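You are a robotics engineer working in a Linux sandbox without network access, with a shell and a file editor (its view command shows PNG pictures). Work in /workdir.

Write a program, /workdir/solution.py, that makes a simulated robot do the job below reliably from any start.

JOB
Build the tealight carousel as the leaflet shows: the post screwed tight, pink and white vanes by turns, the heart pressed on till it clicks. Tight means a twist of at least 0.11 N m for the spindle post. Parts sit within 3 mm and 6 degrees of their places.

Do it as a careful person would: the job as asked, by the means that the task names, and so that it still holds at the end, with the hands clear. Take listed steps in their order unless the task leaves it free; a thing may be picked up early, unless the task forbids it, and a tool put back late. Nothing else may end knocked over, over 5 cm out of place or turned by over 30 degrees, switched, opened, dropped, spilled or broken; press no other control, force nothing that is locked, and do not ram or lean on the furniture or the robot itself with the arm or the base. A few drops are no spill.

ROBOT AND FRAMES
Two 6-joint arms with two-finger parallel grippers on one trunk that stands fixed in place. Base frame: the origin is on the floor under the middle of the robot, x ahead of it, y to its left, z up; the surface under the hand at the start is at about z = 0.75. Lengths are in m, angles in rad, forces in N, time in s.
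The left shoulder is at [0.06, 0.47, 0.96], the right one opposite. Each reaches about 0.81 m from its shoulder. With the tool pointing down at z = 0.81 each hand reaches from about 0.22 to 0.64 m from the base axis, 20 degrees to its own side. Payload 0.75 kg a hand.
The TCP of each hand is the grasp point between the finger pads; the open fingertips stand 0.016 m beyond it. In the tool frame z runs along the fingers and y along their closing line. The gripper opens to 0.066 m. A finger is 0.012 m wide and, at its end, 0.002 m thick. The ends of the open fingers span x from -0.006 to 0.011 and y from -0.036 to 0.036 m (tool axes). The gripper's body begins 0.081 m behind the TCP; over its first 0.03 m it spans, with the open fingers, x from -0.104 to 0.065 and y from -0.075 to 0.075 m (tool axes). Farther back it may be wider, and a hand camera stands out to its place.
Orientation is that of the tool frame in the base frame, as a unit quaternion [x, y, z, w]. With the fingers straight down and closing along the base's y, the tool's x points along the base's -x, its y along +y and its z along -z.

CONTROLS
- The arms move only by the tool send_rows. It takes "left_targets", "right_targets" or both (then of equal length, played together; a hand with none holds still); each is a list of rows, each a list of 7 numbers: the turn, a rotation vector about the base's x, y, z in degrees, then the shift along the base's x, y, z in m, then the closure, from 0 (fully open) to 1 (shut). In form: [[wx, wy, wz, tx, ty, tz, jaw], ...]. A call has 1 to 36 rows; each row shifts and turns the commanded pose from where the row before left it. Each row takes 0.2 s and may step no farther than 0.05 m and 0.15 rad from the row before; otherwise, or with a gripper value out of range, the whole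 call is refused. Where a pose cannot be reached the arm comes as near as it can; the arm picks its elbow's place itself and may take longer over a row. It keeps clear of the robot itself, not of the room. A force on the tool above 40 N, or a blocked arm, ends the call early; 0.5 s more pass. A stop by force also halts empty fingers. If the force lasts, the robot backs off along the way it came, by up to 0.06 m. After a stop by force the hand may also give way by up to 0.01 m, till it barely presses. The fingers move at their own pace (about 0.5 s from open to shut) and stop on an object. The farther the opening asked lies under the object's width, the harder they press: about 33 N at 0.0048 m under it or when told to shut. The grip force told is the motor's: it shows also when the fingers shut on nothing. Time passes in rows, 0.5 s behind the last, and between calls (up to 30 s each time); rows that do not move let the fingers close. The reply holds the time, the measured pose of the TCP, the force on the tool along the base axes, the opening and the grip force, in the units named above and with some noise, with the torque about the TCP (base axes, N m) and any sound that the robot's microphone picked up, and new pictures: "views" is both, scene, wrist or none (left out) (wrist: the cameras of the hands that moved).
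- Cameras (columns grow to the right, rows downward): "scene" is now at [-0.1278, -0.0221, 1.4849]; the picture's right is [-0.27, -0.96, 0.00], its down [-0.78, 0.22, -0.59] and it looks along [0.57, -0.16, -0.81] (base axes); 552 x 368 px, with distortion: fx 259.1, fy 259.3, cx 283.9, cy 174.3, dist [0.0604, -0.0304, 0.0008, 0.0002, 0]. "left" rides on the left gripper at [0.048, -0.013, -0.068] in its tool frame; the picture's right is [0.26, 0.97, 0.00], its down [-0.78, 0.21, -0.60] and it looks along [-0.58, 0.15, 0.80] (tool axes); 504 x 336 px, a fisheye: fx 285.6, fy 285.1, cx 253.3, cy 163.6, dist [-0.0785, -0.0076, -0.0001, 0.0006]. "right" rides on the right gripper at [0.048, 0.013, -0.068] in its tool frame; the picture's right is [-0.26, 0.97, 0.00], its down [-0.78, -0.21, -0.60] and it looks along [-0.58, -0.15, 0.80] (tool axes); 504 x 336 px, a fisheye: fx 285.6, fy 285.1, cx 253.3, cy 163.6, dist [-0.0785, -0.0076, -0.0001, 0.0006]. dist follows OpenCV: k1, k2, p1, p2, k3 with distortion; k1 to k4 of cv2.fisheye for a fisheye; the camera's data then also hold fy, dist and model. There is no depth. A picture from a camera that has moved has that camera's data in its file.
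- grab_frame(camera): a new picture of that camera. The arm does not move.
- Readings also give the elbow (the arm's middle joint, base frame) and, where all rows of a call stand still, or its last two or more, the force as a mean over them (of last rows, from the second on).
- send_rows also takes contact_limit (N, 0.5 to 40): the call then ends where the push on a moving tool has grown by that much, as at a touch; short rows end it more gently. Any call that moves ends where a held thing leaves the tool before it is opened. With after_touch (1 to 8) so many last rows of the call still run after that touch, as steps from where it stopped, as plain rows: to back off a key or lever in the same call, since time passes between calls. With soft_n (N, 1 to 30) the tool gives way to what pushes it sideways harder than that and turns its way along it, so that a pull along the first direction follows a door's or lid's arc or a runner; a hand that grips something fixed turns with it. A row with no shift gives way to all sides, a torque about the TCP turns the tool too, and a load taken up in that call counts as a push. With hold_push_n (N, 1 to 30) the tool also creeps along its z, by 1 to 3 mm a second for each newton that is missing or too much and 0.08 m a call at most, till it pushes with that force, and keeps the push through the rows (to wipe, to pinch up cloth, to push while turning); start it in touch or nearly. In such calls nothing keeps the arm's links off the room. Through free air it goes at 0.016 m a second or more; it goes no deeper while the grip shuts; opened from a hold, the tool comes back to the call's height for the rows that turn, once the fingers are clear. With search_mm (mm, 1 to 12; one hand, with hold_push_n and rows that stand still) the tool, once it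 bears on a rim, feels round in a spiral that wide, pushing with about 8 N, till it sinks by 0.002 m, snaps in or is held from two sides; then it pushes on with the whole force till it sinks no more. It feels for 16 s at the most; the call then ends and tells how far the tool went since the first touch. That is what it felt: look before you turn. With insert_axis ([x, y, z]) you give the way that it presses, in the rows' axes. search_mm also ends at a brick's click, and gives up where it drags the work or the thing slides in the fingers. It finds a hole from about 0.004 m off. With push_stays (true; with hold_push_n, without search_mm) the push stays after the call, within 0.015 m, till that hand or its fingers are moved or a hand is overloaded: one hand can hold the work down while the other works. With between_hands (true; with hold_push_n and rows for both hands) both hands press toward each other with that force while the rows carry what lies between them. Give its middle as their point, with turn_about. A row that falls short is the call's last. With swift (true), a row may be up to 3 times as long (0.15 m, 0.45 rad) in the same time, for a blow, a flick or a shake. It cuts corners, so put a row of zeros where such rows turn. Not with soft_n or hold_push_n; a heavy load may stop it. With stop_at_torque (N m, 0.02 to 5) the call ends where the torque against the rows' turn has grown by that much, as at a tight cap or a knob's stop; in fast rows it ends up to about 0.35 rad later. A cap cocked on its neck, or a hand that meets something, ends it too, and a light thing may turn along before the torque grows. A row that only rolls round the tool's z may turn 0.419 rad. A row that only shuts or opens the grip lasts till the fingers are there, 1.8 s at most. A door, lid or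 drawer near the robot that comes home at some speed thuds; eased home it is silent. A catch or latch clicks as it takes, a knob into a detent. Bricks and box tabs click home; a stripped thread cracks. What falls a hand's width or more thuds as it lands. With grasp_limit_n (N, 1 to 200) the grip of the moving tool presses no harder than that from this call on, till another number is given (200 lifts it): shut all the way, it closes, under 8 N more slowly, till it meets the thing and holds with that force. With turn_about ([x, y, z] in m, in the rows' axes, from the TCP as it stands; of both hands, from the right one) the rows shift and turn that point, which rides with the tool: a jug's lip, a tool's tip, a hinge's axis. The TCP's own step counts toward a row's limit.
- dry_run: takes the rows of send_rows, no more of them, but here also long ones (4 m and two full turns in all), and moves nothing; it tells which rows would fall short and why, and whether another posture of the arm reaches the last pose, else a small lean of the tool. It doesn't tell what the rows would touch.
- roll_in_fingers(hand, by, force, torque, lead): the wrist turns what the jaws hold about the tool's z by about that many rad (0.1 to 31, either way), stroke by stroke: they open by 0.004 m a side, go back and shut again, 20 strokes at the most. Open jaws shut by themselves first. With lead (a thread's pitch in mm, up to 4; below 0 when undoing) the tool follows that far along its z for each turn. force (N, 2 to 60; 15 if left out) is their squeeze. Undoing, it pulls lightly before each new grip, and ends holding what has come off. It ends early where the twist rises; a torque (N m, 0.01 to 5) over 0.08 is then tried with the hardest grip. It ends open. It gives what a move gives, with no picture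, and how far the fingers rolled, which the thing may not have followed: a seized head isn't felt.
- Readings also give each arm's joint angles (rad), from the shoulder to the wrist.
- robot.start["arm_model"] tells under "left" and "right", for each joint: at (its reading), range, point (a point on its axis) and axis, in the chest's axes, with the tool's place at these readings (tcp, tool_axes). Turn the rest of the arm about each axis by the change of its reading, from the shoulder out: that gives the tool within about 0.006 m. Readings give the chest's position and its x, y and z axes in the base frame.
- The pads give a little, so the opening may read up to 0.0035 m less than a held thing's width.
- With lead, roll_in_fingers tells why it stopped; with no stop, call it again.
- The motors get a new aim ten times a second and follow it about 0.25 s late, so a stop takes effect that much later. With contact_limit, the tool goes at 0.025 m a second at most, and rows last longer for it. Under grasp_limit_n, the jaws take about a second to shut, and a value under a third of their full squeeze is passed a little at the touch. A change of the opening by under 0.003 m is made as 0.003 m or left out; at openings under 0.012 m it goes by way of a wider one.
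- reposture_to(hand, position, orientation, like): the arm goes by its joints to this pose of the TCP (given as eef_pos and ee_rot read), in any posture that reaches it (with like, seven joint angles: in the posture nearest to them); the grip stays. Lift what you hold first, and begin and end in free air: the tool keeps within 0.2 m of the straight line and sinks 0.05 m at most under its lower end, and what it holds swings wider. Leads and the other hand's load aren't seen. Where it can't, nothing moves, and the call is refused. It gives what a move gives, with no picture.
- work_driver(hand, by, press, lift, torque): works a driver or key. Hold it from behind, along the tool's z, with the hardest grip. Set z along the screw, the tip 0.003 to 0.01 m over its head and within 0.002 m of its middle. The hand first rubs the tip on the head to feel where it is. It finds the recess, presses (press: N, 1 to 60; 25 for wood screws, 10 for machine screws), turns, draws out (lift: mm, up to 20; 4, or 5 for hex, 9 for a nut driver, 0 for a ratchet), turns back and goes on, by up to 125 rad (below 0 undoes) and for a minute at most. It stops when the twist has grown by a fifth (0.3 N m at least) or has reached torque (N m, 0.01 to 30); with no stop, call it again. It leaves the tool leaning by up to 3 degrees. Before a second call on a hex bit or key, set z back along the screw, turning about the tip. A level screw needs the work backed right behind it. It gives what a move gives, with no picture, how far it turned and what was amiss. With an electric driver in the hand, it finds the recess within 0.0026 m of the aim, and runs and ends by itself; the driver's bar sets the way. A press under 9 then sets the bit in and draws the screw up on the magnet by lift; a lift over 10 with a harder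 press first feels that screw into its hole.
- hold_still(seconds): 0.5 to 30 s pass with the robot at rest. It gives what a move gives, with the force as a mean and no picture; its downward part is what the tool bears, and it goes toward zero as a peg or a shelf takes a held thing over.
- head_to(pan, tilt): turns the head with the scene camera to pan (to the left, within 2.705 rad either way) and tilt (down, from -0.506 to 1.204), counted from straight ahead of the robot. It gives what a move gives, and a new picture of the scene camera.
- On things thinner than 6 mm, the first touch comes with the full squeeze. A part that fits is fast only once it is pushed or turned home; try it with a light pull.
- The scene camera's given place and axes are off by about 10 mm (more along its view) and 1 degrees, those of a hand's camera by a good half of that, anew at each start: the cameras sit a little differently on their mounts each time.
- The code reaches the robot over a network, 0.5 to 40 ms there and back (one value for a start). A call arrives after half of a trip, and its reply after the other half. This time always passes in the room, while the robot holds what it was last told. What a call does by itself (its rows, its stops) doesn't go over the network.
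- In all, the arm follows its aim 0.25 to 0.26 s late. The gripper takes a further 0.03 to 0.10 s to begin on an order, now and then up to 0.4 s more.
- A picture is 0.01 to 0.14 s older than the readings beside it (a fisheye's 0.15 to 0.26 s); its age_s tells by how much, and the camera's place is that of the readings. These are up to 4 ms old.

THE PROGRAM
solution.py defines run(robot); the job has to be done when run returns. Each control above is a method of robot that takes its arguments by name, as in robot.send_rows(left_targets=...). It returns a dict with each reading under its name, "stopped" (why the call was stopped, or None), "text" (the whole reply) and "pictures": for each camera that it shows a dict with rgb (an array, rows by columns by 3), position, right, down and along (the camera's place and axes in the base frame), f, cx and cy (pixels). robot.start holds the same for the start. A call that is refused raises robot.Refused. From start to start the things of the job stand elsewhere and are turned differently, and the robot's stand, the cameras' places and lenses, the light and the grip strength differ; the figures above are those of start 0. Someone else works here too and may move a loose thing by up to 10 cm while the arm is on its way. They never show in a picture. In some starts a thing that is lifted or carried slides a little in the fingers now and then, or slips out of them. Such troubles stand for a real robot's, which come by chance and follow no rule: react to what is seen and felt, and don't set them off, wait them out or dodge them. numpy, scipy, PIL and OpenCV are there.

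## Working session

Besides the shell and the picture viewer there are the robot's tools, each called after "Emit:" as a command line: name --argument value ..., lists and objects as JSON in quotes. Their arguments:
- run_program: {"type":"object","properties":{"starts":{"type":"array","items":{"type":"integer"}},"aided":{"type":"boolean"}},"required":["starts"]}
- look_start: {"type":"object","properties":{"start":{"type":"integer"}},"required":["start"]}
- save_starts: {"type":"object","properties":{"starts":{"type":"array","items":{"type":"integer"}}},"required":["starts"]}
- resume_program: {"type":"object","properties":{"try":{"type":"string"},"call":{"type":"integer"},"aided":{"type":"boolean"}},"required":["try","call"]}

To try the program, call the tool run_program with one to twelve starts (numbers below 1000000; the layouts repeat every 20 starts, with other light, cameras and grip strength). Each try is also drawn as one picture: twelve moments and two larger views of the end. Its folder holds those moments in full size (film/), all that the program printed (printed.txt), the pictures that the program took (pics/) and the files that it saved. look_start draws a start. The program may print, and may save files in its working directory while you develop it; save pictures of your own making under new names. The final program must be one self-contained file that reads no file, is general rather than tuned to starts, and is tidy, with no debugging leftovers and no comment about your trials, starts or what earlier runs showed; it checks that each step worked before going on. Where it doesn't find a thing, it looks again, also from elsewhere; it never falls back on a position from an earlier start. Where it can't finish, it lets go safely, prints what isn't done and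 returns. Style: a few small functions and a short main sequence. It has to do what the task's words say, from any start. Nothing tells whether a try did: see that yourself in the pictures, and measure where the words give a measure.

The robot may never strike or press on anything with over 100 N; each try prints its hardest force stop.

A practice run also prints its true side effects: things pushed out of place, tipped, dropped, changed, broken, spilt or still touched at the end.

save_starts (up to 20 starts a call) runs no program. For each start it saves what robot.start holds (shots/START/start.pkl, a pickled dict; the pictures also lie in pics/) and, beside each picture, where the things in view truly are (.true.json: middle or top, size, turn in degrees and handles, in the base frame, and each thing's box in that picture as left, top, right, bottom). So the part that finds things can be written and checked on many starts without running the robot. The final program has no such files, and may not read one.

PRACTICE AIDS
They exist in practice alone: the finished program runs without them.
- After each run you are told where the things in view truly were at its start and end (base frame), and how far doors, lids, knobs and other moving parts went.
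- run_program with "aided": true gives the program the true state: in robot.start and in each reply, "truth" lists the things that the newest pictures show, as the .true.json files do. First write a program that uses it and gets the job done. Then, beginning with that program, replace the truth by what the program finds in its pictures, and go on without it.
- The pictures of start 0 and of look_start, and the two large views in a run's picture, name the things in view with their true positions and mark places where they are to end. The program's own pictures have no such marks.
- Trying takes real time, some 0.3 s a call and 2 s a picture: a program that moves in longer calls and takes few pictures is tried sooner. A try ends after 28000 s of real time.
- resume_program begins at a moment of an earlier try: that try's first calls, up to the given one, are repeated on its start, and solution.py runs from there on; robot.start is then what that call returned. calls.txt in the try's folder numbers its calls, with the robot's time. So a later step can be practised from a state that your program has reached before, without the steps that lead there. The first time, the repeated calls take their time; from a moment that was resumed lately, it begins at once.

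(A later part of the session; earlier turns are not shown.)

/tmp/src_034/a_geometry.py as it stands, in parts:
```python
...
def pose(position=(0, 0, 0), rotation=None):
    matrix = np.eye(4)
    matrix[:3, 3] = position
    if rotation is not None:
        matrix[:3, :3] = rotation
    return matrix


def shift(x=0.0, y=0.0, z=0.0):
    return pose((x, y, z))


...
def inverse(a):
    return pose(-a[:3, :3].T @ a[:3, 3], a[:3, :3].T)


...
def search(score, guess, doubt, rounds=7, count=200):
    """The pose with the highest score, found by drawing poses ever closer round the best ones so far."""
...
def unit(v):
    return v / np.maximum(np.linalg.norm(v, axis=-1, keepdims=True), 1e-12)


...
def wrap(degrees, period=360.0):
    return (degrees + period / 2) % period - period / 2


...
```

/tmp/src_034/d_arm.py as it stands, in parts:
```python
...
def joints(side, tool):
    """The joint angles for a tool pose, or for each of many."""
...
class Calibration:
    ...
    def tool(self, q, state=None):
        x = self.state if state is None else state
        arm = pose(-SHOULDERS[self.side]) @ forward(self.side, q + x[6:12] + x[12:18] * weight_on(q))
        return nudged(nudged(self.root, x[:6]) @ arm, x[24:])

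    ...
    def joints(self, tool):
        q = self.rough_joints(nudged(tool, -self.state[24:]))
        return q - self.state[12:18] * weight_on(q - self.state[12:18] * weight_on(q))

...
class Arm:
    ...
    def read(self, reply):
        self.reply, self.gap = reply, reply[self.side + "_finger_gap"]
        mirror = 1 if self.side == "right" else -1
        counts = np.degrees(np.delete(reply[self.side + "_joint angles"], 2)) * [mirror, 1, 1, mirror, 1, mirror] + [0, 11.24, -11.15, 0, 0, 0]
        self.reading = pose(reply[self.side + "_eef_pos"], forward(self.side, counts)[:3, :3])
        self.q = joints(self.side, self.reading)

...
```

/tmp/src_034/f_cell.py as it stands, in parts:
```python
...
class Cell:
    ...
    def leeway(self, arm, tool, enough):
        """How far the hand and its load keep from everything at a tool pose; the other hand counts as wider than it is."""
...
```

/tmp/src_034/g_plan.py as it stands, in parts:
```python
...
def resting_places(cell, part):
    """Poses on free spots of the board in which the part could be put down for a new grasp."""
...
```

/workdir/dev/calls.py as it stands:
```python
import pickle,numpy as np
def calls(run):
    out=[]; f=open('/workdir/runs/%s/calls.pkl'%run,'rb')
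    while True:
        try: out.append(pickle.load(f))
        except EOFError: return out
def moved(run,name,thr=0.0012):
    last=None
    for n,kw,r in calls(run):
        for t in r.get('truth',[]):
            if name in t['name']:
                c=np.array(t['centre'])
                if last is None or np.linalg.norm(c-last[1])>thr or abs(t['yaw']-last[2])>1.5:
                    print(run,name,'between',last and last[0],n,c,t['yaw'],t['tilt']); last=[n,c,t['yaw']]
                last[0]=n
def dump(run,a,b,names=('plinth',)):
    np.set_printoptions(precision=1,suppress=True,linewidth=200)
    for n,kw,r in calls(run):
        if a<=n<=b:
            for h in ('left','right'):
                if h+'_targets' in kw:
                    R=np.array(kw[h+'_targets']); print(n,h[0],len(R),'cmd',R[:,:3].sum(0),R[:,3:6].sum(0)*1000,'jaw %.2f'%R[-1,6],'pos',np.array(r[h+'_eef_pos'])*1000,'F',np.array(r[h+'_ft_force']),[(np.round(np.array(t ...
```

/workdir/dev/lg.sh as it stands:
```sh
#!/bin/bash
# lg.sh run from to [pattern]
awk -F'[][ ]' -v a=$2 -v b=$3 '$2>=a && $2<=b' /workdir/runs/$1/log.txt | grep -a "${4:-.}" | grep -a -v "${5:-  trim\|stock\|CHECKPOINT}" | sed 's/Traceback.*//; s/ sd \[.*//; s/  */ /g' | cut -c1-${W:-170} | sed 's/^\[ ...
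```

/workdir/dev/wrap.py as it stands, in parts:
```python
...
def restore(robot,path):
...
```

```bash
cd /workdir && for r in 48 49 50 51 52 53; do echo == $r; W=130 dev/lg.sh 034_start$r 0 3000 "plan .*vane\|plan heart\|TROUBLE\|clear away" | sed 's/ gap [0-9.]*//' ; done | cut -c1-110 | head -150
```

```text
== 48
144 TROUBLE the tealight does not sit in its ring 
210 clear away heart right [ 1.78 -119.72 9.78] [ 49.17 -323.67 9.14]
236 clear away pink vane right [ -69.77 -169.87 21.01] [-165.54 -201.22 12.84]
258 clear away white vane right [ 43.88 -206.29 13.56] [-121.99 165.81 8.04]
499 plan pink vane left False 31 roll 0 [ 63.03 264.15 7.43] -73 [145.36 322.17 13.74] -50
527 plan pink vane left True 1 roll 12 [143.58 324.54 14.02] -38 [-14.29 16.56 137.7 ] 0
559 plan pink vane right False 17 roll 0 [ -48.92 -312.14 13.32] -38 [ 6.71 -288.61 12.84] -38
584 plan pink vane right True 7 roll 0 [ 8.72 -289.65 13.47] -37 [-15.98 -13.07 137.82] 0
632 plan pink vane right False 21 roll 0 [-165.44 -200.67 13.05] -38 [-103.56 -296.22 12.84] -38
655 plan pink vane right True 7 roll 0 [-102.37 -296.95 13.05] -38 [-16.42 -12.99 137.37] 0
705 plan white vane left False 31 roll 0 [-121.58 167.83 7.44] -74 [145.36 322.17 13.74] -50
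732 plan white vane left False 39 roll 0 [147.83 314.92 8.57] -75 [-145.84 88.66 8.04] -100
756 plan white vane left False 38 roll -12 [-144.02 87.2 7.92] -73 [-145.84 88.66 8.04] -100
782 plan white vane left False 39 roll -12 [-141.83 88.05 7.86] -74 [-145.84 88.66 8.04] -100
809 plan white vane left True 3 roll 12 [-133.99 86.4 13.84] -38 [-13.84 16.32 137.34] 0
861 plan white vane left False 35 roll 0 [-19.72 210.21 7.13] -73 [ 62.98 293.3 12.84] -38
886 plan white vane left True 1 roll 12 [ 63.02 291.8 13.17] -37 [-13.92 16.2 138.34] 0
939 plan white vane left False 8 roll 0 [ -2.88 345.65 11.54] -49 [-96.19 188.99 12.84] -38
966 plan white vane right True 7 roll 0 [-95.83 189.25 13.06] -38 [-16.76 -13.21 138.15] 0
1020 plan heart right False 40 roll 0 [ 50.14 -321.22 9.67] 93 [-150.83 -323.67 9.14] 94
1044 plan heart right True 34 roll 0 [-150.09 -324.94 10.21] 94 [ 0.1 0.13 143.67] 0
== 49
93 TROUBLE the tealight does not sit in its ring 
203 TROUBLE the tealight does not sit in its ring 
270 TROUBLE the tealight does not sit in its ring 
635 plan pink vane left False 18 roll 0 [-62.33 271.14 13.52] -39 [-137.37 354.79 12.84] -38
659 plan pink vane left True 7 roll 0 [-137.47 355.14 13.21] -38 [-16.23 14.21 137.41] 0
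689 plan pink vane right True 3 roll 0 [-116.63 -284.7 13.92] -26 [-13.72 -15.69 138.16] 0
732 plan pink vane right False 20 roll 0 [ -69.85 -169.93 21.01] 0 [-137.37 -285.21 12.84] -38
758 plan pink vane right True 1 roll 12 [-139.37 -285.68 13.15] -38 [-14.05 -15.6 137.34] 0
816 plan white vane left False 9 roll 0 [-69.98 170.25 20.92] 0 [ 6.71 351.39 12.84] -38
842 plan white vane left True 7 roll 0 [ 7.23 350.7 14.07] -38 [-15.91 14.28 137.43] 0
892 plan white vane right False 18 roll 0 [ -69.94 -232.43 21.25] -1 [-111.18 -110.17 12.84] -38
917 plan white vane left True 7 roll 0 [-112.07 -110.84 13.17] -37 [-16.57 14.28 137.9 ] 0
976 plan white vane left False 30 roll 0 [-37.86 413.48 -1.73] -73 [-158.48 341.07 13.74] -50
1001 plan white vane left True 7 roll 0 [-158.53 339.11 13.22] -37 [-16.53 14.32 137.9 ] 0
1054 plan heart right False 54 roll 0 [ 100.44 -315.91 9.91] 93 [-122.77 -219.87 9.14] 94
1083 plan heart left True 35 roll 0 [-121.31 -219.84 9.31] 94 [ -0.68 0.37 144.15] 0
== 50
400 plan pink vane left True 7 roll 0 [-70.05 232.63 22.8 ] 0 [-14.46 15.63 137.59] 0
433 plan pink vane right False 31 roll 0 [ 94.15 -366.54 7.88] -72 [ 135.7 -295.61 13.74] -50
461 plan pink vane right True 3 roll 0 [ 135.92 -295.69 13.5 ] -38 [-13.43 -15.38 137.43] 0
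505 plan pink vane right True 7 roll 12 [ -69.98 -170.43 20.48] -1 [-13.32 -15.99 137.22] 0
537 TROUBLE the right arm was stopped in row 6 (right hand): the held thing left the tool; the commanded pose 
578 plan pink vane right False 10 roll 0 [ -70.16 -170.19 21.77] -1 [-165.54 -321.22 12.84] -38
603 plan pink vane right True 5 roll 0 [-165.28 -319.43 13.42] -38 [-13.47 -15.87 137.69] 0
650 plan white vane left False 37 roll 0 [ 9.67 281.5 8.27] -73 [102.98 333.3 12.84] -38
676 plan white vane left False 33 roll 0 [107.19 324.94 7.63] -75 [145.36 322.17 13.74] -50
701 plan white vane left True 7 roll 0 [145.89 319.6 13.77] -37 [-14.76 14.84 137.05] 0
746 plan white vane left False 10 roll 0 [-69.63 170.6 21.51] 0 [-137.37 354.79 12.84] -38
772 plan white vane left True 7 roll 0 [-137.3 352.81 13.22] -38 [-15.04 15.42 137.71] 0
821 plan white vane right False 35 roll -12 [ -31.26 -289.15 8.26] -73 [ 86.71 -288.61 12.84] -38
848 plan white vane right True 3 roll 0 [ 88.82 -289.12 13.35] -37 [-13.09 -15.8 137.47] 0
911 plan heart right False 37 roll 0 [ 151.74 -225.03 9.96] 94 [-111.68 -130.57 9.14] 94
939 plan heart left True 35 roll 0 [-110.77 -129.32 9.19] 94 [ 0.4 -0.06 143.67] 0
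== 51
160 TROUBLE the tealight does not sit in its ring 
443 plan pink vane left False 18 roll 0 [-69.81 232.24 20.8 ] 0 [-94.46 201.22 12.84] -38
468 plan pink vane left True 5 roll 0 [-94.71 200.19 13.54] -38 [-13.66 15.85 137.18] 0
504 plan pink vane right False 45 roll -12 [ -96.91 -128.69 7.85] -74 [ 135.7 -295.61 13.74] -50
528 plan pink vane right False 31 roll 0 [ 142.56 -297.63 7.22] -72 [ 142.49 -265.87 13.74] -50
553 plan pink vane right True 7 roll 0 [ 142.49 -266.42 13.06] -38 [-14.16 -14.57 137.31] 0
598 plan pink vane right False 35 roll 0 [-120.22 -369.18 7.72] -75 [-103.56 -296.22 12.84] -38
626 plan pink vane right True 7 roll 0 [-102.28 -296.75 13.27] -37 [-13.84 -15.1 137.26] 0
680 plan white vane left False 35 roll 0 [ 4.99 159.78 7.48] -73 [ 65.54 281.22 12.84] -38
704 plan white vane left True 5 roll 0 [ 64.47 280.03 13.39] -38 [-13.15 16.01 137.28] 0
746 plan white vane left False 53 roll 0 [-54.61 321.92 8.22] -73 [-121.99 285.81 8.04] -100
769 plan white vane left True 1 roll 12 [-115.51 290.07 13.28] -38 [-13.38 16.35 137.39] 0
829 plan white vane right True 7 roll -12 [-100.8 -235.19 25.83] 24 [-14.17 -15.31 137.59] 0
852 TROUBLE the white vane is not where it should be ~~~~~^^^^^^ | File "/workdir/src/i_steps.py", line 178, i
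890 plan white vane right False 66 roll 0 [-112.14 -255.86 8.51] 100 [-148.25 -150.92 13.59] 170
913 plan white vane left False 57 roll 0 [-147.78 -149.65 13.85] 168 [-121.99 285.81 8.04] -100
929 TROUBLE the left arm finds no free way e 178, in fit_vane | vane, hole = engage(cell, name, hub, vane_seat
981 plan white vane left False 37 roll 0 [-132.13 284.79 7.93] -73 [ 62.98 333.3 12.84] -38
1008 plan white vane left True 5 roll 0 [ 61.58 330.74 13.49] -37 [-13.38 16.42 138.1 ] 0
1058 plan heart right True 34 roll 0 [ 28.04 -254.31 9.28] 93 [ 0.62 0.54 143.67] 0
== 52
137 TROUBLE the tealight does not sit in its ring 
204 TROUBLE the tealight does not sit in its ring 
260 TROUBLE the fingers missed the tealight 
584 plan pink vane right False 20 roll 0 [ -69.83 -170.39 20.95] -1 [-156.44 -143.78 12.84] -38
613 plan pink vane right False 19 roll 0 [-156.95 -143.22 13.02] -38 [ 56.44 -296.22 12.84] -38
638 plan pink vane right True 7 roll 0 [ 57.78 -296.1 13.6 ] -37 [-15. -13.23 137.63] 0
674 plan pink vane left False 16 roll 0 [-69.93 232.36 20.82] 0 [-97.02 213.3 12.84] -38
700 plan pink vane right True 7 roll 12 [-97.43 214.18 13.46] -38 [-14.2 -12.96 137.32] 0
734 TROUBLE the fingers missed the pink vane ^^ | File "/workdir/src/i_steps.py", line 178, in fit_vane | vane
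776 plan pink vane left False 35 roll 0 [-109.12 227.33 7.54] -74 [102.98 333.3 12.84] -38
801 plan pink vane left True 3 roll 12 [103.56 332.53 13.41] -38 [-12.64 17.57 137.58] 0
850 plan pink vane right True 5 roll 0 [ -77.94 -363.27 14.52] -3 [-14.27 -12.72 137.27] 0
903 plan white vane left False 35 roll 0 [-18.38 177.85 7.53] -74 [ 65.54 241.22 12.84] -38
929 plan white vane left True 3 roll 12 [ 66.08 240.4 12.92] -38 [-12.46 17.46 137.4 ] 0
976 plan white vane left False 45 roll 0 [-36.16 290.38 7.44] -74 [102.49 334.13 13.74] -50
1001 plan white vane left True 3 roll 12 [104.19 331.05 13.38] -38 [-12.51 16.94 137.4 ] 0
1045 plan white vane right False 30 roll 0 [ -22.8 -232.65 7.27] -74 [ -42.49 -334.13 13.74] -50
1070 plan white vane right True 5 roll 0 [ -41.34 -335.88 13.38] -39 [-14.41 -13.83 137.47] 0
1121 plan heart right True 34 roll 0 [-146.75 -306.18 10.91] 96 [ 0.61 0.4 143.91] 0
== 53
193 clear away white vane right [-82.52 140.66 13.37] [ 81.47 -178.54 7.28]
462 plan pink vane right True 5 roll 12 [ -69.97 -170.44 20.88] -1 [-14.64 -14.42 137.27] 0
492 plan pink vane left False 67 roll 0 [-93.4 211.63 10.74] 106 [-96.38 307.4 13.59] 170
505 TROUBLE the fingers missed the pink vane ial(present, cell, hub, holes)) | ~~~~~~^^^^^^^^^^^^^^^^^^^^^^^^^
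546 plan pink vane left False 35 roll 0 [-99.51 222.71 7.7 ] -74 [-94.46 321.22 12.84] -38
571 plan pink vane left True 5 roll 0 [-95.45 321.73 13.1 ] -37 [-21.36 11.25 137.92] 0
622 plan pink vane right False 34 roll 0 [-119.45 -351.24 7.69] -73 [-156.44 -343.78 12.84] -38
646 plan pink vane right True 5 roll 0 [-157.2 -342.63 13.6 ] -36 [-20.59 -18.04 137.15] 0
705 plan white vane left False 35 roll 0 [ 19.65 307.11 9.61] -74 [102.98 333.3 12.84] -38
731 plan white vane left True 3 roll 12 [103.62 333.43 14.9 ] -37 [-19.42 11.47 137.63] 0
773 plan white vane right False 37 roll 0 [-131.08 -246.24 7.66] -74 [-103.56 -296.22 12.84] -38
796 plan white vane right True 5 roll 0 [-102.66 -296.72 13.3 ] -36 [-20.18 -17.58 138.09] 0
844 plan white vane right False 34 roll 0 [ 71.91 -181.23 8.99] -73 [-156.44 -343.78 12.84] -38
868 plan white vane right True 5 roll 0 [-157.49 -342.07 12.83] -38 [-19.03 -17.22 138.86] 0
924 plan heart right True 34 roll 0 [ 31.3 -249.5 10.51] 97 [ -3.56 -2.08 145.39] 0
```

```bash
cd /workdir && export OMP_NUM_THREADS=1 && python dev/t43.py | cut -c1-190; grep -a -h "feel" runs/034*/log.txt | cut -c1-330 | head -20
```

```text
48 489 r stop 1 slack [ 0.1  0.3  0.1 -0.2 -0.3  0.1] eff [ 0.3  0.  -0.4 -0.3 -1.1 -0.1] cmd-read [ 2.  4. 17.] pitchsum -2.0 sag 2.0
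48 554 l stop 3 slack [-0.1  0.   0.2  0.6  0.1 -0.4] eff [0.2 0.1 0.3 0.2 0.5 0. ] cmd-read [ 2. -2. 20.] pitchsum -2.0 sag 2.4
48 622 r stop 3 slack [ 0.1  0.4 -0.3  0.2  0.3  0.1] eff [ 0.   0.4  0.2 -0.   0.1 -0. ] cmd-read [ 2.  3. 16.] pitchsum -1.7 sag 2.2
48 856 l stop 3 slack [-0.  -0.2  1.   0.1 -0.6  0. ] eff [ 0.   0.2  0.   0.1 -0.2  0.1] cmd-read [ 2. -2. 20.] pitchsum -2.2 sag 2.4
48 933 l stop 3 slack [-0.1  0.1  0.3 -0.2  0.2  0.1] eff [ 0.   0.3 -0.  -0.  -0.3 -0. ] cmd-read [ 1. -3. 20.] pitchsum -1.9 sag 2.4
48 1015 r stop 3 slack [ 0.   0.   0.5 -0.1 -0.1  0. ] eff [-0.1  0.2  0.1 -0.1  0.2  0. ] cmd-read [ 2.  1. 16.] pitchsum -1.7 sag 2.2
49 806 r stop 1 slack [ 0.   1.  -1.  -0.2  0.8  0.1] eff [ 0.1 -0.2 -0.2  0.1 -0.2  0. ] cmd-read [ 3.  5. 17.] pitchsum -1.7 sag 2.4
49 882 l stop 2 slack [-0.1  0.2  0.4 -0.1 -0.1  0.1] eff [-0.  -0.1 -0.3 -0.1 -0.7 -0.1] cmd-read [ 2. -3. 12.] pitchsum -1.6 sag 2.0
50 500 r stop 3 slack [ 0.1  0.3  0.3 -0.4 -0.2  0.4] eff [-0.  -0.  -0.2  0.  -0.4 -0. ] cmd-read [ 2.  3. 15.] pitchsum -1.8 sag 2.3
50 537 r stop 3 slack [-0.1  0.   0.2  0.2  0.  -0.1] eff [ 0.1  0.1  0.2  0.   0.5 -0. ] cmd-read [ 3.  3. 13.] pitchsum -1.5 sag 1.8
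50 741 l stop 3 slack [-0.1 -0.   0.4 -0.1 -0.2 -0.1] eff [-0.   0.1  0.  -0.1 -0.1  0. ] cmd-read [ 2. -3. 16.] pitchsum -2.0 sag 2.1
51 498 l stop 1 slack [ 0.1  0.4 -0.1 -0.1  0.1 -0.2] eff [-0.   0.1 -0.1 -0.1 -0.3  0. ] cmd-read [ 3. -3. 17.] pitchsum -1.9 sag 2.2
51 675 r none 1 slack [-0.3  1.3  0.1 -0.4  0.5  0.6] eff [-0.2  0.2 -0.3 -0.3 -1.   0.1] cmd-read [ 4. -3.  4.] pitchsum -0.3 sag 2.2
51 819 l stop 3 slack [ 0.   0.3  0.  -0.6  0.1  0.6] eff [-0.  -0.2 -0.4 -0.2 -0.5 -0. ] cmd-read [ 3. -3. 16.] pitchsum -1.7 sag 2.2
51 1053 l stop 2 slack [-0.1  0.3  0.2  0.  -0.1 -0. ] eff [-0.  -0.  -0.3 -0.  -0.9  0. ] cmd-read [ 2. -3. 16.] pitchsum -1.9 sag 2.2
51 1100 r stop 1 slack [-0.   0.5 -0.5  0.2  0.3  0. ] eff [-0.2  0.2  0.2  0.3  0.4  0. ] cmd-read [ 3.  3. 17.] pitchsum -1.8 sag 2.0
52 669 r stop 2 slack [-0.1 -0.2  0.6  0.2 -0.1 -0.2] eff [ 0.  -0.4 -0.6 -0.1 -1.  -0. ] cmd-read [ 1.  1. 15.] pitchsum -1.7 sag 2.0
52 895 r stop 1 slack [-0.2  0.3 -0.2  0.2  0.2 -0.1] eff [-0.1 -0.2 -0.3 -0.  -0.5  0. ] cmd-read [ 5.  2. 15.] pitchsum -1.7 sag 2.0
52 966 l none 3 slack [-0.3  0.1  1.5 -0.1 -0.5  0.1] eff [ 0.1  1.   1.   0.1  1.6 -0.1] cmd-read [-3. -2. 10.] pitchsum -1.2 sag 2.3
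52 1040 l none 1 slack [ 0.4  1.2 -0.2  0.5  0.9 -0.3] eff [ 0.2  0.6  0.6  0.5  0.9 -0. ] cmd-read [5. 3. 7.] pitchsum -0.4 sag 2.3
53 487 r stop 1 slack [-0.   0.3  0.1 -0.  -0.  -0.1] eff [-0.2  0.4  0.5  0.1  0.8  0. ] cmd-read [ 3.  3. 16.] pitchsum -1.9 sag 2.2
53 699 r stop 1 slack [-0.  -0.3  0.9 -0.  -0.5  0.4] eff [ 0.1 -0.1 -0.3  0.1 -0.7  0.1] cmd-read [ 2.  1. 18.] pitchsum -2.1 sag 2.2
53 768 l stop 3 slack [-0.1  0.2  0.3 -0.  -0.1  0.1] eff [-0.1  0.4  0.3 -0.1  0.3 -0. ] cmd-read [ 2. -3. 17.] pitchsum -2.0 sag 2.3
53 919 r none 3 slack [ 0.8  0.5  1.6  0.5 -0.1 -0.5] eff [ 0.2  1.2  1.2  0.1  1.9 -0.1] cmd-read [-8.  6.  4.] pitchsum -0.3 sag 2.2
[489 1108s 1237r]     feel ['the right tool went since the first touch: [-0.0007, -0.0004, -0.0376]', 'stopped in row 3 (right hand): it sank and bears again, or is held from two sides; the commanded pose is now the measured one'] [-5.1 -6.7  0.7]
[554 1223s 1414r]     feel ['the left tool went since the first touch: [-0.0028, 0.0019, -0.0067]', 'stopped in row 3 (left hand): it sank and bears again, or is held from two sides; the commanded pose is now the measured one'] [ 3.  -4.6  0.2]
[622 1354s 1577r]     feel ['the right tool went since the first touch: [-0.001, -0.0006, -0.0133]', 'stopped in row 3 (right hand): it sank and bears again, or is held from two sides; the commanded pose is now the measured one'] [ 0.  -0.1  2.7]
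[856 1806s 2088r]     feel ['the left tool went since the first touch: [-0.002, 0.0025, -0.0136]', 'stopped in row 3 (left hand): it sank and bears again, or is held from two sides; the commanded pose is now the measured one'] [-1.5  1.1  1.4]
[933 1973s 2265r]     feel ['the left tool went since the first touch: [-0.0008, 0.0004, -0.0129]', 'stopped in row 3 (left hand): it sank and bears again, or is held from two sides; the commanded pose is now the measured one'] [-2.6  2.6  1.8]
[1015 2158s 2473r]     feel ['the right tool went since the first touch: [-0.0012, -0.0001, -0.0131]', 'stopped in row 3 (right hand): it sank and bears again, or is held from two sides; the commanded pose is now the measured one'] [-0.1  0.6  1.3]
[806 1857s 2169r]     feel ['the right tool went since the first touch: [-0.002, -0.004, -0.0131]', 'stopped in row 3 (right hand): it sank and bears again, or is held from two sides; the commanded pose is now the measured one'] [-0.4 -1.  -1. ]
[882 2007s 2336r]     feel ['the left tool went since the first touch: [-0.0026, 0.0022, -0.0138]', 'stopped in row 3 (left hand): it sank and bears again, or is held from two sides; the commanded pose is now the measured one'] [-3.3  3.5 -0.6]
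[500 1131s 1334r]     feel ['the right tool went since the first touch: [-0.0022, -0.003, -0.0142]', 'stopped in row 3 (right hand): it sank and bears again, or is held from two sides; the commanded pose is now the measured one'] [-2.4 -2.7  0. ]
[741 1603s 1890r]     feel ['the left tool went since the first touch: [-0.0018, 0.0026, -0.0139]', 'stopped in row 3 (left hand): it sank and bears again, or is held from two sides; the commanded pose is now the measured one'] [0.1 0.  1. ]
[498 1122s 1397r]     feel ['the left tool went since the first touch: [0.0003, 0.0002, -0.0128]', 'stopped in row 3 (left hand): it sank and bears again, or is held from two sides; the commanded pose is now the measured one'] [-1.9  2.3  0.8]
[675 1484s 1829r]     feel ['the right tool went since the first touch: [0.0, -0.0015, -0.0007]'] [-7.  -5.6  1.3]
[805 1760s 2148r]     feel ['the left tool went since the first touch: [-0.0022, 0.0016, -0.0003]'] [ 0.8 -1.4  7. ]
[819 1786s 2189r]     feel ['the left tool went since the first touch: [-0.0033, 0.0025, -0.0125]', 'stopped in row 3 (left hand): it sank and bears again, or is held from two sides; the commanded pose is now the measured one'] [-3.   3.6 -1.1]
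[1053 2278s 2705r]     feel ['the left tool went since the first touch: [-0.0001, -0.0002, -0.0127]', 'stopped in row 3 (left hand): it sank and bears again, or is held from two sides; the commanded pose is now the measured one'] [-4.3  5.   0.1]
[1100 2357s 2810r]     feel ['the right tool went since the first touch: [-0.0003, 0.0001, -0.0121]', 'stopped in row 3 (right hand): it sank and bears again, or is held from two sides; the commanded pose is now the measured one'] [0.5 1.8 1.5]
[669 1439s 1686r]     feel ['the right tool went since the first touch: [-0.0016, -0.0034, -0.0096]', 'stopped in row 3 (right hand): it sank and bears again, or is held from two sides; the commanded pose is now the measured one'] [-4.4 -4.5 -2.9]
[895 1947s 2185r]     feel ['the right tool went since the first touch: [-0.002, -0.0029, -0.0141]', 'stopped in row 3 (right hand): it sank and bears again, or is held from two sides; the commanded pose is now the measured one'] [-3.1 -2.  -1.5]
[966 2095s 2357r]     feel ['the left tool went since the first touch: [0.0014, -0.0005, -0.0005]'] [ 5.2 -6.9  5.9]
[1040 2254s 2542r]     feel ['the left tool went since the first touch: [0.0026, 0.002, -0.0007]'] [ 1.  -3.2  3.5]
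```

```bash
cd /workdir && W=150 dev/lg.sh 034_start52 240 262 "" "stock\|CHECKPOINT"; W=150 dev/lg.sh 034_start52 712 736 "" "stock\|CHECKPOINT"; W=150 dev/lg.sh 034_start53 812 822 "" "stock\|CHECKPOINT"; grep -a -h "gripped" runs/034*/log.txt | sed 's/[][]/ /g' | awk '{n=NF; d=sqrt($(n-5)^2+$(n-4)^2+$(n-3)^2); printf "%.0f\n", d*2}' | sort -n | uniq -c
```

```text
246 fit 044 plinth sup 0.79 n 7283 [ 0.04 -0.06 0.01] [-0. 0. 0.1]
246 fit 045 tealight sup 0.72 n 755 [-1.12 0.74 0.02] [ 1. 3.2 -0. ]
246 STEP a tealight in its ring
246 plan tealight right True 65 gap 0.049 roll 0 [ 37.84 -38.14 18.11] 3 [ 38.13 -38.05 16.46] 0
249 fit 046 tealight sup 0.75 n 66 [ 0.2 -4.22 6.06] [ 4.6 2. -0.5]
252 fit 047 tealight sup 0.71 n 66 [-1.77 4.04 -0.09] [-3.4 -4. -0.1]
252 fit 048 tealight sup 0.53 n 132 [ 1.55 0.56 -2.86] [ 4. -1.7 -0.3]
254 trim [ 2.66 -0.94 1.86] [ 4. 3. -2.7]
255 trim [0.65 0.21 0.06] [-5.6 -3.2 -1.7]
256 trim [-0.4 -0.16 -3.24] [-5.4 -4.1 -0.9]
257 trim [-1.9 -0.98 -3.4 ] [-5.3 -4.7 0.3]
258 trim [0.81 1.13 2.17] [-2.5 -3.5 -0.5]
260 gripped tealight right 0.0191 0.038 14.1 [ 4.62 -7.84 1.09 -5.04 -7.29 -13.93]
260 TROUBLE the fingers missed the tealight 
717 spun left -43.1394 -3.3155 53.1394 -16.7703
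719 fit 136 hub sup 0.83 n 178 [-0.23 -0.74 0.63] [-0.3 0.1 2.2]
719 spun to -14.5269 [([0.491, -0.063, 0.887], 105.0, 1)]
723 fit 137 pink vane sup 0.79 n 162 [ 0.22 0.35 -0.74] [-1.5 -0.3 -0.1]
726 fit 138 pink vane sup 0.93 n 112 [ 0.12 -0.62 0.08] [1.6 0.4 0.3]
726 fit 139 pink vane sup 0.84 n 274 [ 0. -0.32 0.49] [-1.4 -0.5 -0.6]
728 trim [-2.93 -0.03 -1.61] [ 0.7 1.8 -1.9]
729 trim [-0.26 -0.02 -1.84] [-2.2 -4.8 -1.2]
730 trim [ 1.6 -2.77 -1.78] [-4. -7.3 -0.9]
731 trim [ 2.19 -1.93 -2.83] [ 5.2 10.2 -4.9]
732 trim [ 2.27 -2.44 -3.38] [ 5.6 9.1 -4.5]
734 gripped pink vane right 0.0 0.0096 19.2 [-2.22 3.33 4.08 -6.87 0.67 2.89]
734 TROUBLE the fingers missed the pink vane ^^ | File "/workdir/src/i_steps.py", line 178, in fit_vane | vane, hole = engage(cell, name
812 fit 178 white vane sup 0.92 n 100 [-0.86 0.14 -0.36] [1.5 0.3 0.1]
812 fit 179 white vane sup 0.88 n 271 [ 0.6 -0.18 0.74] [-0.9 -0.3 -0.2]
814 trim [-0.81 1.73 -0.11] [ 0.4 -0.4 -1.7]
815 trim [ 0.77 -0.13 0.4 ] [ 1.7 -0.6 -2.6]
816 trim [-2.17 6.49 0.01] [-2.1 -2.4 1.1]
817 trim [-3.36 6.25 -0.4 ] [-0.1 -4.5 -0.3]
818 trim [-1.72 6.31 1.02] [-3.2 -4.5 0.1]
820 gripped white vane right 0.009 0.0096 33.8 [-3. 7.25 1.67 4.32 1.64 25.74]
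822 fit 180 white vane sup 0.84 n 88 [-1.09 5.23 -4.85] [-1.8 2.9 3.1]
      3 0
     31 1
     49 2
     34 3
     11 4
      6 5
      1 6
      1 7
      1 11
      1 16
      1 18
```

```bash
cd /workdir && rm -f v/*.png && python - <<'E'
import cv2,numpy as np
a=cv2.imread('runs/034_start52/fits/139.jpg'); b=cv2.imread('runs/034_start53/fits/179.jpg'); c=cv2.imread('runs/034_start52/fits/048.jpg')
cv2.imwrite('v/a.png',np.vstack([a,b,c]))
E
python -c "
exec(open('dev/calls.py').read())
dump('034_start53',811,821,('white vane','board'))
dump('034_start52',726,735,('pink vane',))
" | cut -c1-250
```

```text
811 r 19 cmd [ 69.  -46.9  18.5] [ 22.7 -46.6 -26.1] jaw 0.39 pos [ 442.5 -367.7  824.7] F [ 2.3 -0.8 -1.1] [([637, -221, 770], 75), ([411, -334, 766], 38), ([519, 37, 895], 3), ([514, -19, 764], 0)]
812 r 1 cmd [0. 0. 0.] [0. 0. 0.] jaw 0.39 pos [ 442.4 -367.7  824.7] F [ 3.6 -1.7 -2.2] [([637, -221, 770], 75), ([411, -334, 766], 38), ([519, 37, 895], 3), ([514, -19, 764], 0)]
813 r 1 cmd [0. 0. 0.] [0. 0. 0.] jaw 0.69 pos [ 442.3 -367.7  824.6] F [-0.3  0.3 -1. ] [([637, -221, 770], 75), ([411, -334, 766], 38), ([519, 37, 895], 3), ([514, -19, 764], 0)]
814 r 8 cmd [ 0.5 -0.1 -0.1] [  5.4  29.5 -22.9] jaw 0.69 pos [ 447.4 -339.2  801. ] F [ 0.4 -0.4 -1.7] [([637, -221, 770], 75), ([411, -334, 766], 38), ([519, 37, 895], 3), ([514, -19, 764], 0)]
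815 r 4 cmd [0. 0. 0.] [-0.1  1.4  0.4] jaw 0.69 pos [ 445.9 -337.3  800.5] F [ 1.7 -0.6 -2.6] [([637, -221, 770], 75), ([411, -334, 766], 38), ([519, 37, 895], 3), ([514, -19, 764], 0)]
816 r 5 cmd [-0.  -0.   0.2] [ 1.6  9.6 -7.3] jaw 0.69 pos [ 450.4 -334.5  793.8] F [-2.1 -2.4  1.1] [([637, -221, 770], 75), ([411, -334, 766], 38), ([519, 37, 895], 3), ([514, -19, 764], 0)]
817 r 4 cmd [0.1 0.1 0.4] [-1.   3.2 -0. ] jaw 0.69 pos [ 451.5 -334.3  794.2] F [-0.1 -4.5 -0.3] [([637, -221, 770], 75), ([411, -334, 766], 38), ([519, 37, 895], 4), ([514, -19, 764], 0)]
818 r 4 cmd [0.1 0.  0.4] [-1.   2.1  0.1] jaw 0.69 pos [ 450.  -334.3  792.8] F [-3.2 -4.5  0.1] [([637, -221, 770], 75), ([411, -334, 766], 38), ([518, 37, 895], 4), ([514, -19, 764], 0)]
819 r 4 cmd [0.1 0.  0.2] [-0.5  1.7  0.2] jaw 0.69 pos [ 450.2 -334.3  793.3] F [-5.7 -5.5  2.1] [([637, -221, 770], 75), ([411, -334, 766], 38), ([518, 37, 895], 4), ([514, -19, 764], 0)]
820 r 1 cmd [0. 0. 0.] [0. 0. 0.] jaw 1.00 pos [ 445.4 -320.7  795.5] F [-2.9 -0.6  1.4] [([639, -219, 770], 75), ([409, -326, 767], 39), ([519, 38, 895], 4), ([515, -17, 764], 0)]
821 r 10 cmd [0.4 0.3 1.9] [-5.8  9.2 51.6] jaw 1.00 pos [ 441.8 -312.6  845.4] F [ 2.9 -0.3 -0.6] [([639, -219, 770], 75), ([406, -319, 817], 39), ([519, 38, 895], 4), ([515, -17, 764], 0)]
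726 r 1 cmd [0. 0. 0.] [0. 0. 0.] jaw 0.39 pos [372.6 110.1 823.3] F [-2.3 -3.6 -1.1] [([476, -8, 895], 4), ([360, 136, 766], 40), ([445, -439, 764], 18)]
727 r 1 cmd [0. 0. 0.] [0. 0. 0.] jaw 0.69 pos [372.7 110.1 823.5] F [-0.5 -0.6 -0.3] [([476, -8, 895], 4), ([360, 136, 766], 40), ([445, -439, 764], 18)]
728 r 8 cmd [ 0.7  0.1 -0.6] [ 16.3  18.3 -28.3] jaw 0.69 pos [390.5 126.9 792.8] F [ 0.7  1.8 -1.9] [([476, -8, 895], 4), ([360, 136, 766], 40), ([445, -439, 764], 18)]
729 r 5 cmd [0. 0. 0.] [-3.5  2.2  4.4] jaw 0.69 pos [388.  126.9 793.2] F [-2.2 -4.8 -1.2] [([476, -8, 895], 4), ([360, 136, 766], 40), ([445, -439, 764], 18)]
730 r 5 cmd [0.1 0.1 0.1] [  6.3   4.9 -13.6] jaw 0.69 pos [390.2 136.1 783.7] F [-4.  -7.3 -0.9] [([476, -8, 895], 4), ([358, 135, 770], 72), ([445, -439, 764], 18)]
731 r 5 cmd [0. 0. 0.] [-3.5  2.5 10.2] jaw 0.69 pos [389.7 135.3 784.9] F [ 5.2 10.2 -4.9] [([476, -8, 895], 4), ([358, 135, 770], 75), ([445, -439, 764], 18)]
732 r 5 cmd [0. 0. 0.] [ 1.3 -0.5  0.6] jaw 0.69 pos [389.6 135.8 785.4] F [ 5.6  9.1 -4.5] [([476, -8, 895], 4), ([358, 135, 770], 75), ([445, -439, 764], 18)]
733 r 5 cmd [0. 0. 0.] [ 2.1 -1.2  0.3] jaw 0.69 pos [389.2 136.2 785.8] F [ 7.8 16.  -5.8] [([476, -8, 895], 4), ([358, 135, 770], 75), ([445, -439, 764], 18)]
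734 r 1 cmd [0. 0. 0.] [0. 0. 0.] jaw 1.00 pos [389.6 136.6 786. ] F [ 6.2 13.  -3.8] [([476, -8, 895], 4), ([354, 139, 770], 75), ([445, -439, 764], 18)]
735 r 1 cmd [0. 0. 0.] [0. 0. 0.] jaw 0.85 pos [390.1 136.9 786.2] F [-1.2 -2.   0.4] [([476, -8, 895], 4), ([354, 139, 770], 75), ([445, -439, 764], 18)]
```

View /workdir/v/a.png

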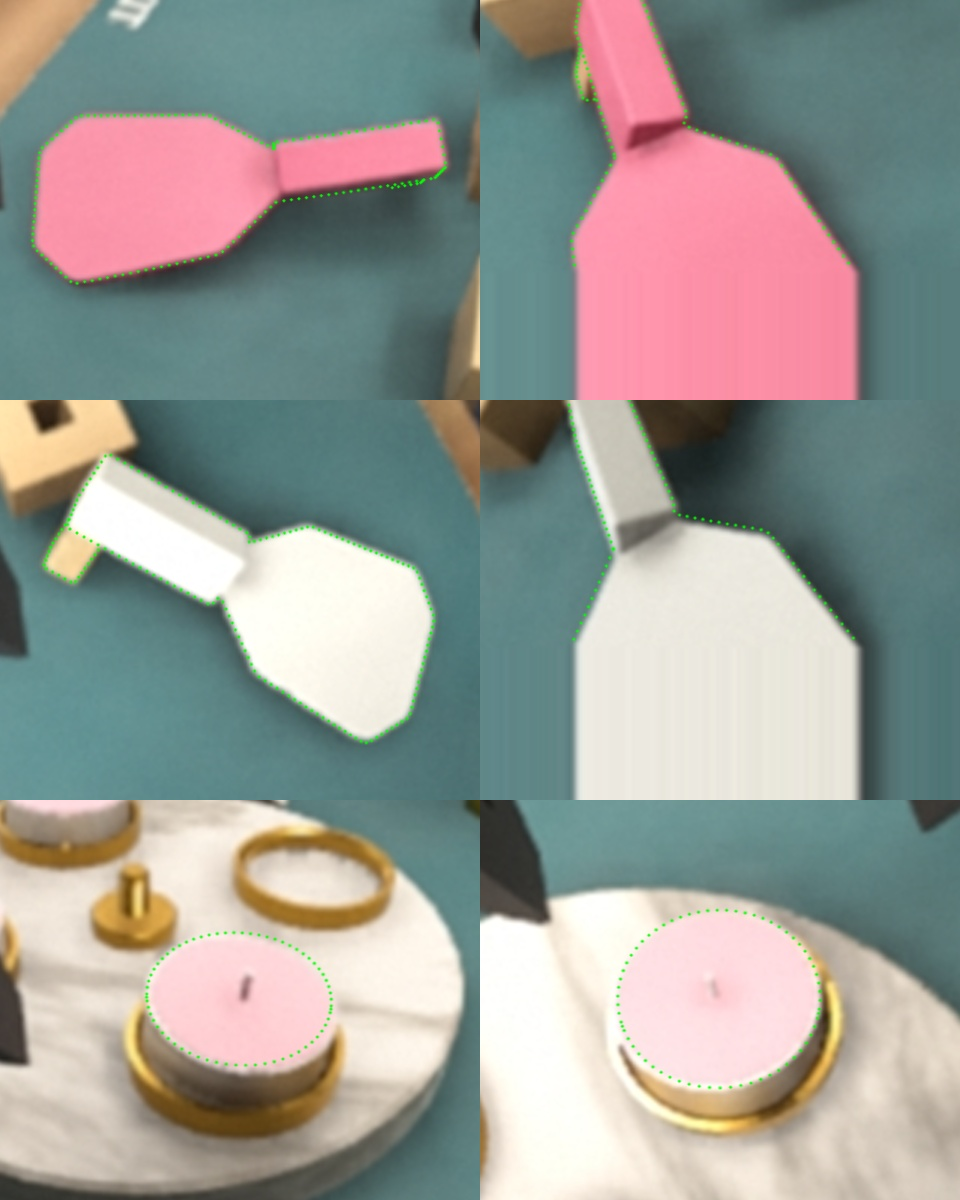

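```bash
cd /workdir && cat > dev/t44.py <<'E'
exec(open('/workdir/dev/lib.py').read()); exec(open('/workdir/dev/calls.py').read())
import sys
class A(Arm):
    def __init__(s,h): s.side=h
out=[]
for run in sys.argv[1:]:
    C={n:(kw,r) for n,kw,r in calls(run)}
    L=open('/workdir/runs/%s/log.txt'%run).read().split('\n')
    for i,l in enumerate(L):
        m=re.match(r'\[(\d+) .*gripped (.*) (left|right) (\S+) (\S+) (\S+) \[(.*)\]',l)
        if m:
            a=A(m[3]); a.read(C[int(m[1])][1]); d=np.array(m[7].split(),float)
            k=i-1; tr=[]
            while 'trim' in L[k]: tr.append(np.linalg.norm(np.array(re.search(r'trim \[(.*?)\]',L[k])[1].split(),float))); k-=1
            out.append((a.q[2],a.q[4],np.linalg.norm(d[:3]),len(tr),max(tr),m[2],run[-2:],m[1]))
out.sort()
for o in out[:28]: print('elbow %.0f pitch %.0f miss %.1f trims %d worst %.1f'%o[:5],*o[5:])
E=np.array([o[:5] for o in out])
for lo,hi in((25,40),(40,55),(55,75),(75,100),(100,150)):
    s=E[(E[:,0]>=lo)&(E[:,0]<hi)]; print(lo,hi,len(s),np.median(s[:,2:],0).round(1),s[:,2:].max(0).round(1))
E
export OMP_NUM_THREADS=1; python dev/t44.py 034_start{48,49,50,51,52,53}
```

```text
elbow 35 pitch 98 miss 2.6 trims 2 worst 2.3 pink vane 53 473
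elbow 39 pitch 32 miss 5.7 trims 5 worst 4.7 pink vane 52 734
elbow 40 pitch 18 miss 1.7 trims 4 worst 3.8 white vane 53 206
elbow 41 pitch 32 miss 1.1 trims 5 worst 2.5 white vane 48 999
elbow 42 pitch 51 miss 0.7 trims 4 worst 5.0 tealight 51 213
elbow 43 pitch 59 miss 2.5 trims 7 worst 9.1 hub 50 376
elbow 43 pitch 40 miss 2.5 trims 4 worst 4.2 white vane 51 927
elbow 44 pitch 52 miss 0.7 trims 3 worst 3.1 white vane 53 856
elbow 44 pitch 52 miss 0.9 trims 6 worst 4.6 tealight 49 258
elbow 45 pitch 62 miss 0.8 trims 3 worst 2.3 tealight 52 188
elbow 46 pitch 61 miss 9.2 trims 5 worst 4.0 tealight 52 260
elbow 46 pitch 72 miss 1.6 trims 4 worst 2.6 white vane 48 917
elbow 48 pitch 33 miss 1.3 trims 6 worst 2.4 tealight 48 200
elbow 48 pitch 44 miss 0.6 trims 5 worst 2.1 hub 48 473
elbow 48 pitch 41 miss 0.8 trims 6 worst 2.3 heart 50 927
elbow 48 pitch 88 miss 0.6 trims 2 worst 1.2 pink vane 48 604
elbow 49 pitch 45 miss 1.8 trims 6 worst 4.0 hub 49 588
elbow 49 pitch 40 miss 1.0 trims 4 worst 4.3 white vane 48 744
elbow 49 pitch 28 miss 1.1 trims 5 worst 3.9 tealight 50 159
elbow 50 pitch 64 miss 2.8 trims 4 worst 2.4 white vane 53 751
elbow 50 pitch 83 miss 0.2 trims 2 worst 1.5 pink vane 48 246
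elbow 50 pitch 32 miss 0.6 trims 5 worst 4.7 tealight 53 171
elbow 51 pitch 53 miss 1.1 trims 5 worst 2.9 pink vane 48 513
elbow 51 pitch 28 miss 1.8 trims 7 worst 4.2 post 48 297
elbow 52 pitch 48 miss 3.3 trims 5 worst 2.8 pink vane 48 540
elbow 54 pitch 50 miss 0.9 trims 7 worst 3.7 tealight 50 58
elbow 54 pitch 82 miss 2.1 trims 6 worst 2.5 heart 51 1074
elbow 54 pitch 82 miss 0.2 trims 5 worst 3.4 pink vane 52 688
25 40 2 [4.2 3.5 3.5] [5.7 5.  4.7]
40 55 30 [1.  5.  2.8] [9.2 7.  9.1]
55 75 54 [1.1 4.  2.5] [ 2.3  7.  12.9]
75 100 42 [1.  3.  1.8] [2.5 7.  5.4]
100 150 11 [1.2 4.  2.6] [8.  7.  7.1]
```

```bash
cd /workdir && cat > dev/t45.py <<'E'
exec(open('/workdir/dev/wrap.py').read())
cell=restore(None,'runs/034_start51/ck_929.pkl'); arm=cell.arms['left']; part=[p for p in cell.parts if p.held][0]
print(arm.q.round(0),part.pose.round(3))
# the goal: search resting place
for at in resting_places(cell,part):
    if np.linalg.norm(at[:3,3]*1000-[-121.99,285.81,8.04])<0.5: break
goal=shift(z=0.04)@at@inverse(part.at); print(arm.calibration.joints(goal).round(0),cell.leeway(arm,arm.pose,.02),cell.leeway(arm,goal,.02))
def above(tool, height):
    inward = unit((arm.shoulder - tool[:3, 3]) * [1, 1, 0])
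    options = [arm.calibration.joints(pose(height * UP + k * inward) @ tool) for k in (0, 0.02, 0.05, 0.1)]
    return next((q for q in options if q[2] > 25), options[-1])
for f,l in ((0,0),(.09,.09),(.16,.16)):
    path=[arm.q]+[above(t,h) for t,h in((arm.pose,f),(goal,l)) if h]+[arm.calibration.joints(goal)]
    print(np.round(path))
    print([[int(1000*cell.leeway(arm,arm.calibration.tool(q),.03)) for q in np.linspace(a,b,10)] for a,b in zip(path,path[1:])])
E
export OMP_NUM_THREADS=1; python dev/t45.py
```

```text
[-76.  69.  44.  63.  42. -85.] [[ 0.502  0.846  0.182 -0.147]
 [ 0.864 -0.497 -0.075 -0.148]
 [ 0.027  0.195 -0.98   0.063]
 [ 0.     0.     0.     1.   ]]
[-25.  53.  71. -12.  92. -36.] 0.019999999999999997 0.019999999999999997
[[-76.  69.  44.  63.  42. -85.]
 [-25.  53.  71. -12.  92. -36.]]
[[30, 1, -7, -23, -14, -8, -9, -6, 9, 25]]
[[-76.  69.  44.  63.  42. -85.]
 [-76.  62.  41.  54.  48. -72.]
 [-25.  45.  67. -12. 103. -38.]
 [-25.  53.  71. -12.  92. -36.]]
[[30, 30, 30, 30, 30, 30, 30, 30, 30, 30], [30, 12, -2, -7, -1, 7, 9, 30, 30, 30], [30, 30, 30, 30, 30, 30, 30, 30, 30, 25]]
[[-76.  69.  44.  63.  42. -85.]
 [-76.  59.  32.  47.  55. -61.]
 [-25.  41.  60. -13. 114. -40.]
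 [-25.  53.  71. -12.  92. -36.]]
[[30, 30, 30, 30, 30, 30, 30, 30, 30, 30], [30, 30, 13, 2, 4, 30, 30, 30, 30, 30], [30, 30, 30, 30, 30, 30, 30, 30, 30, 25]]
```

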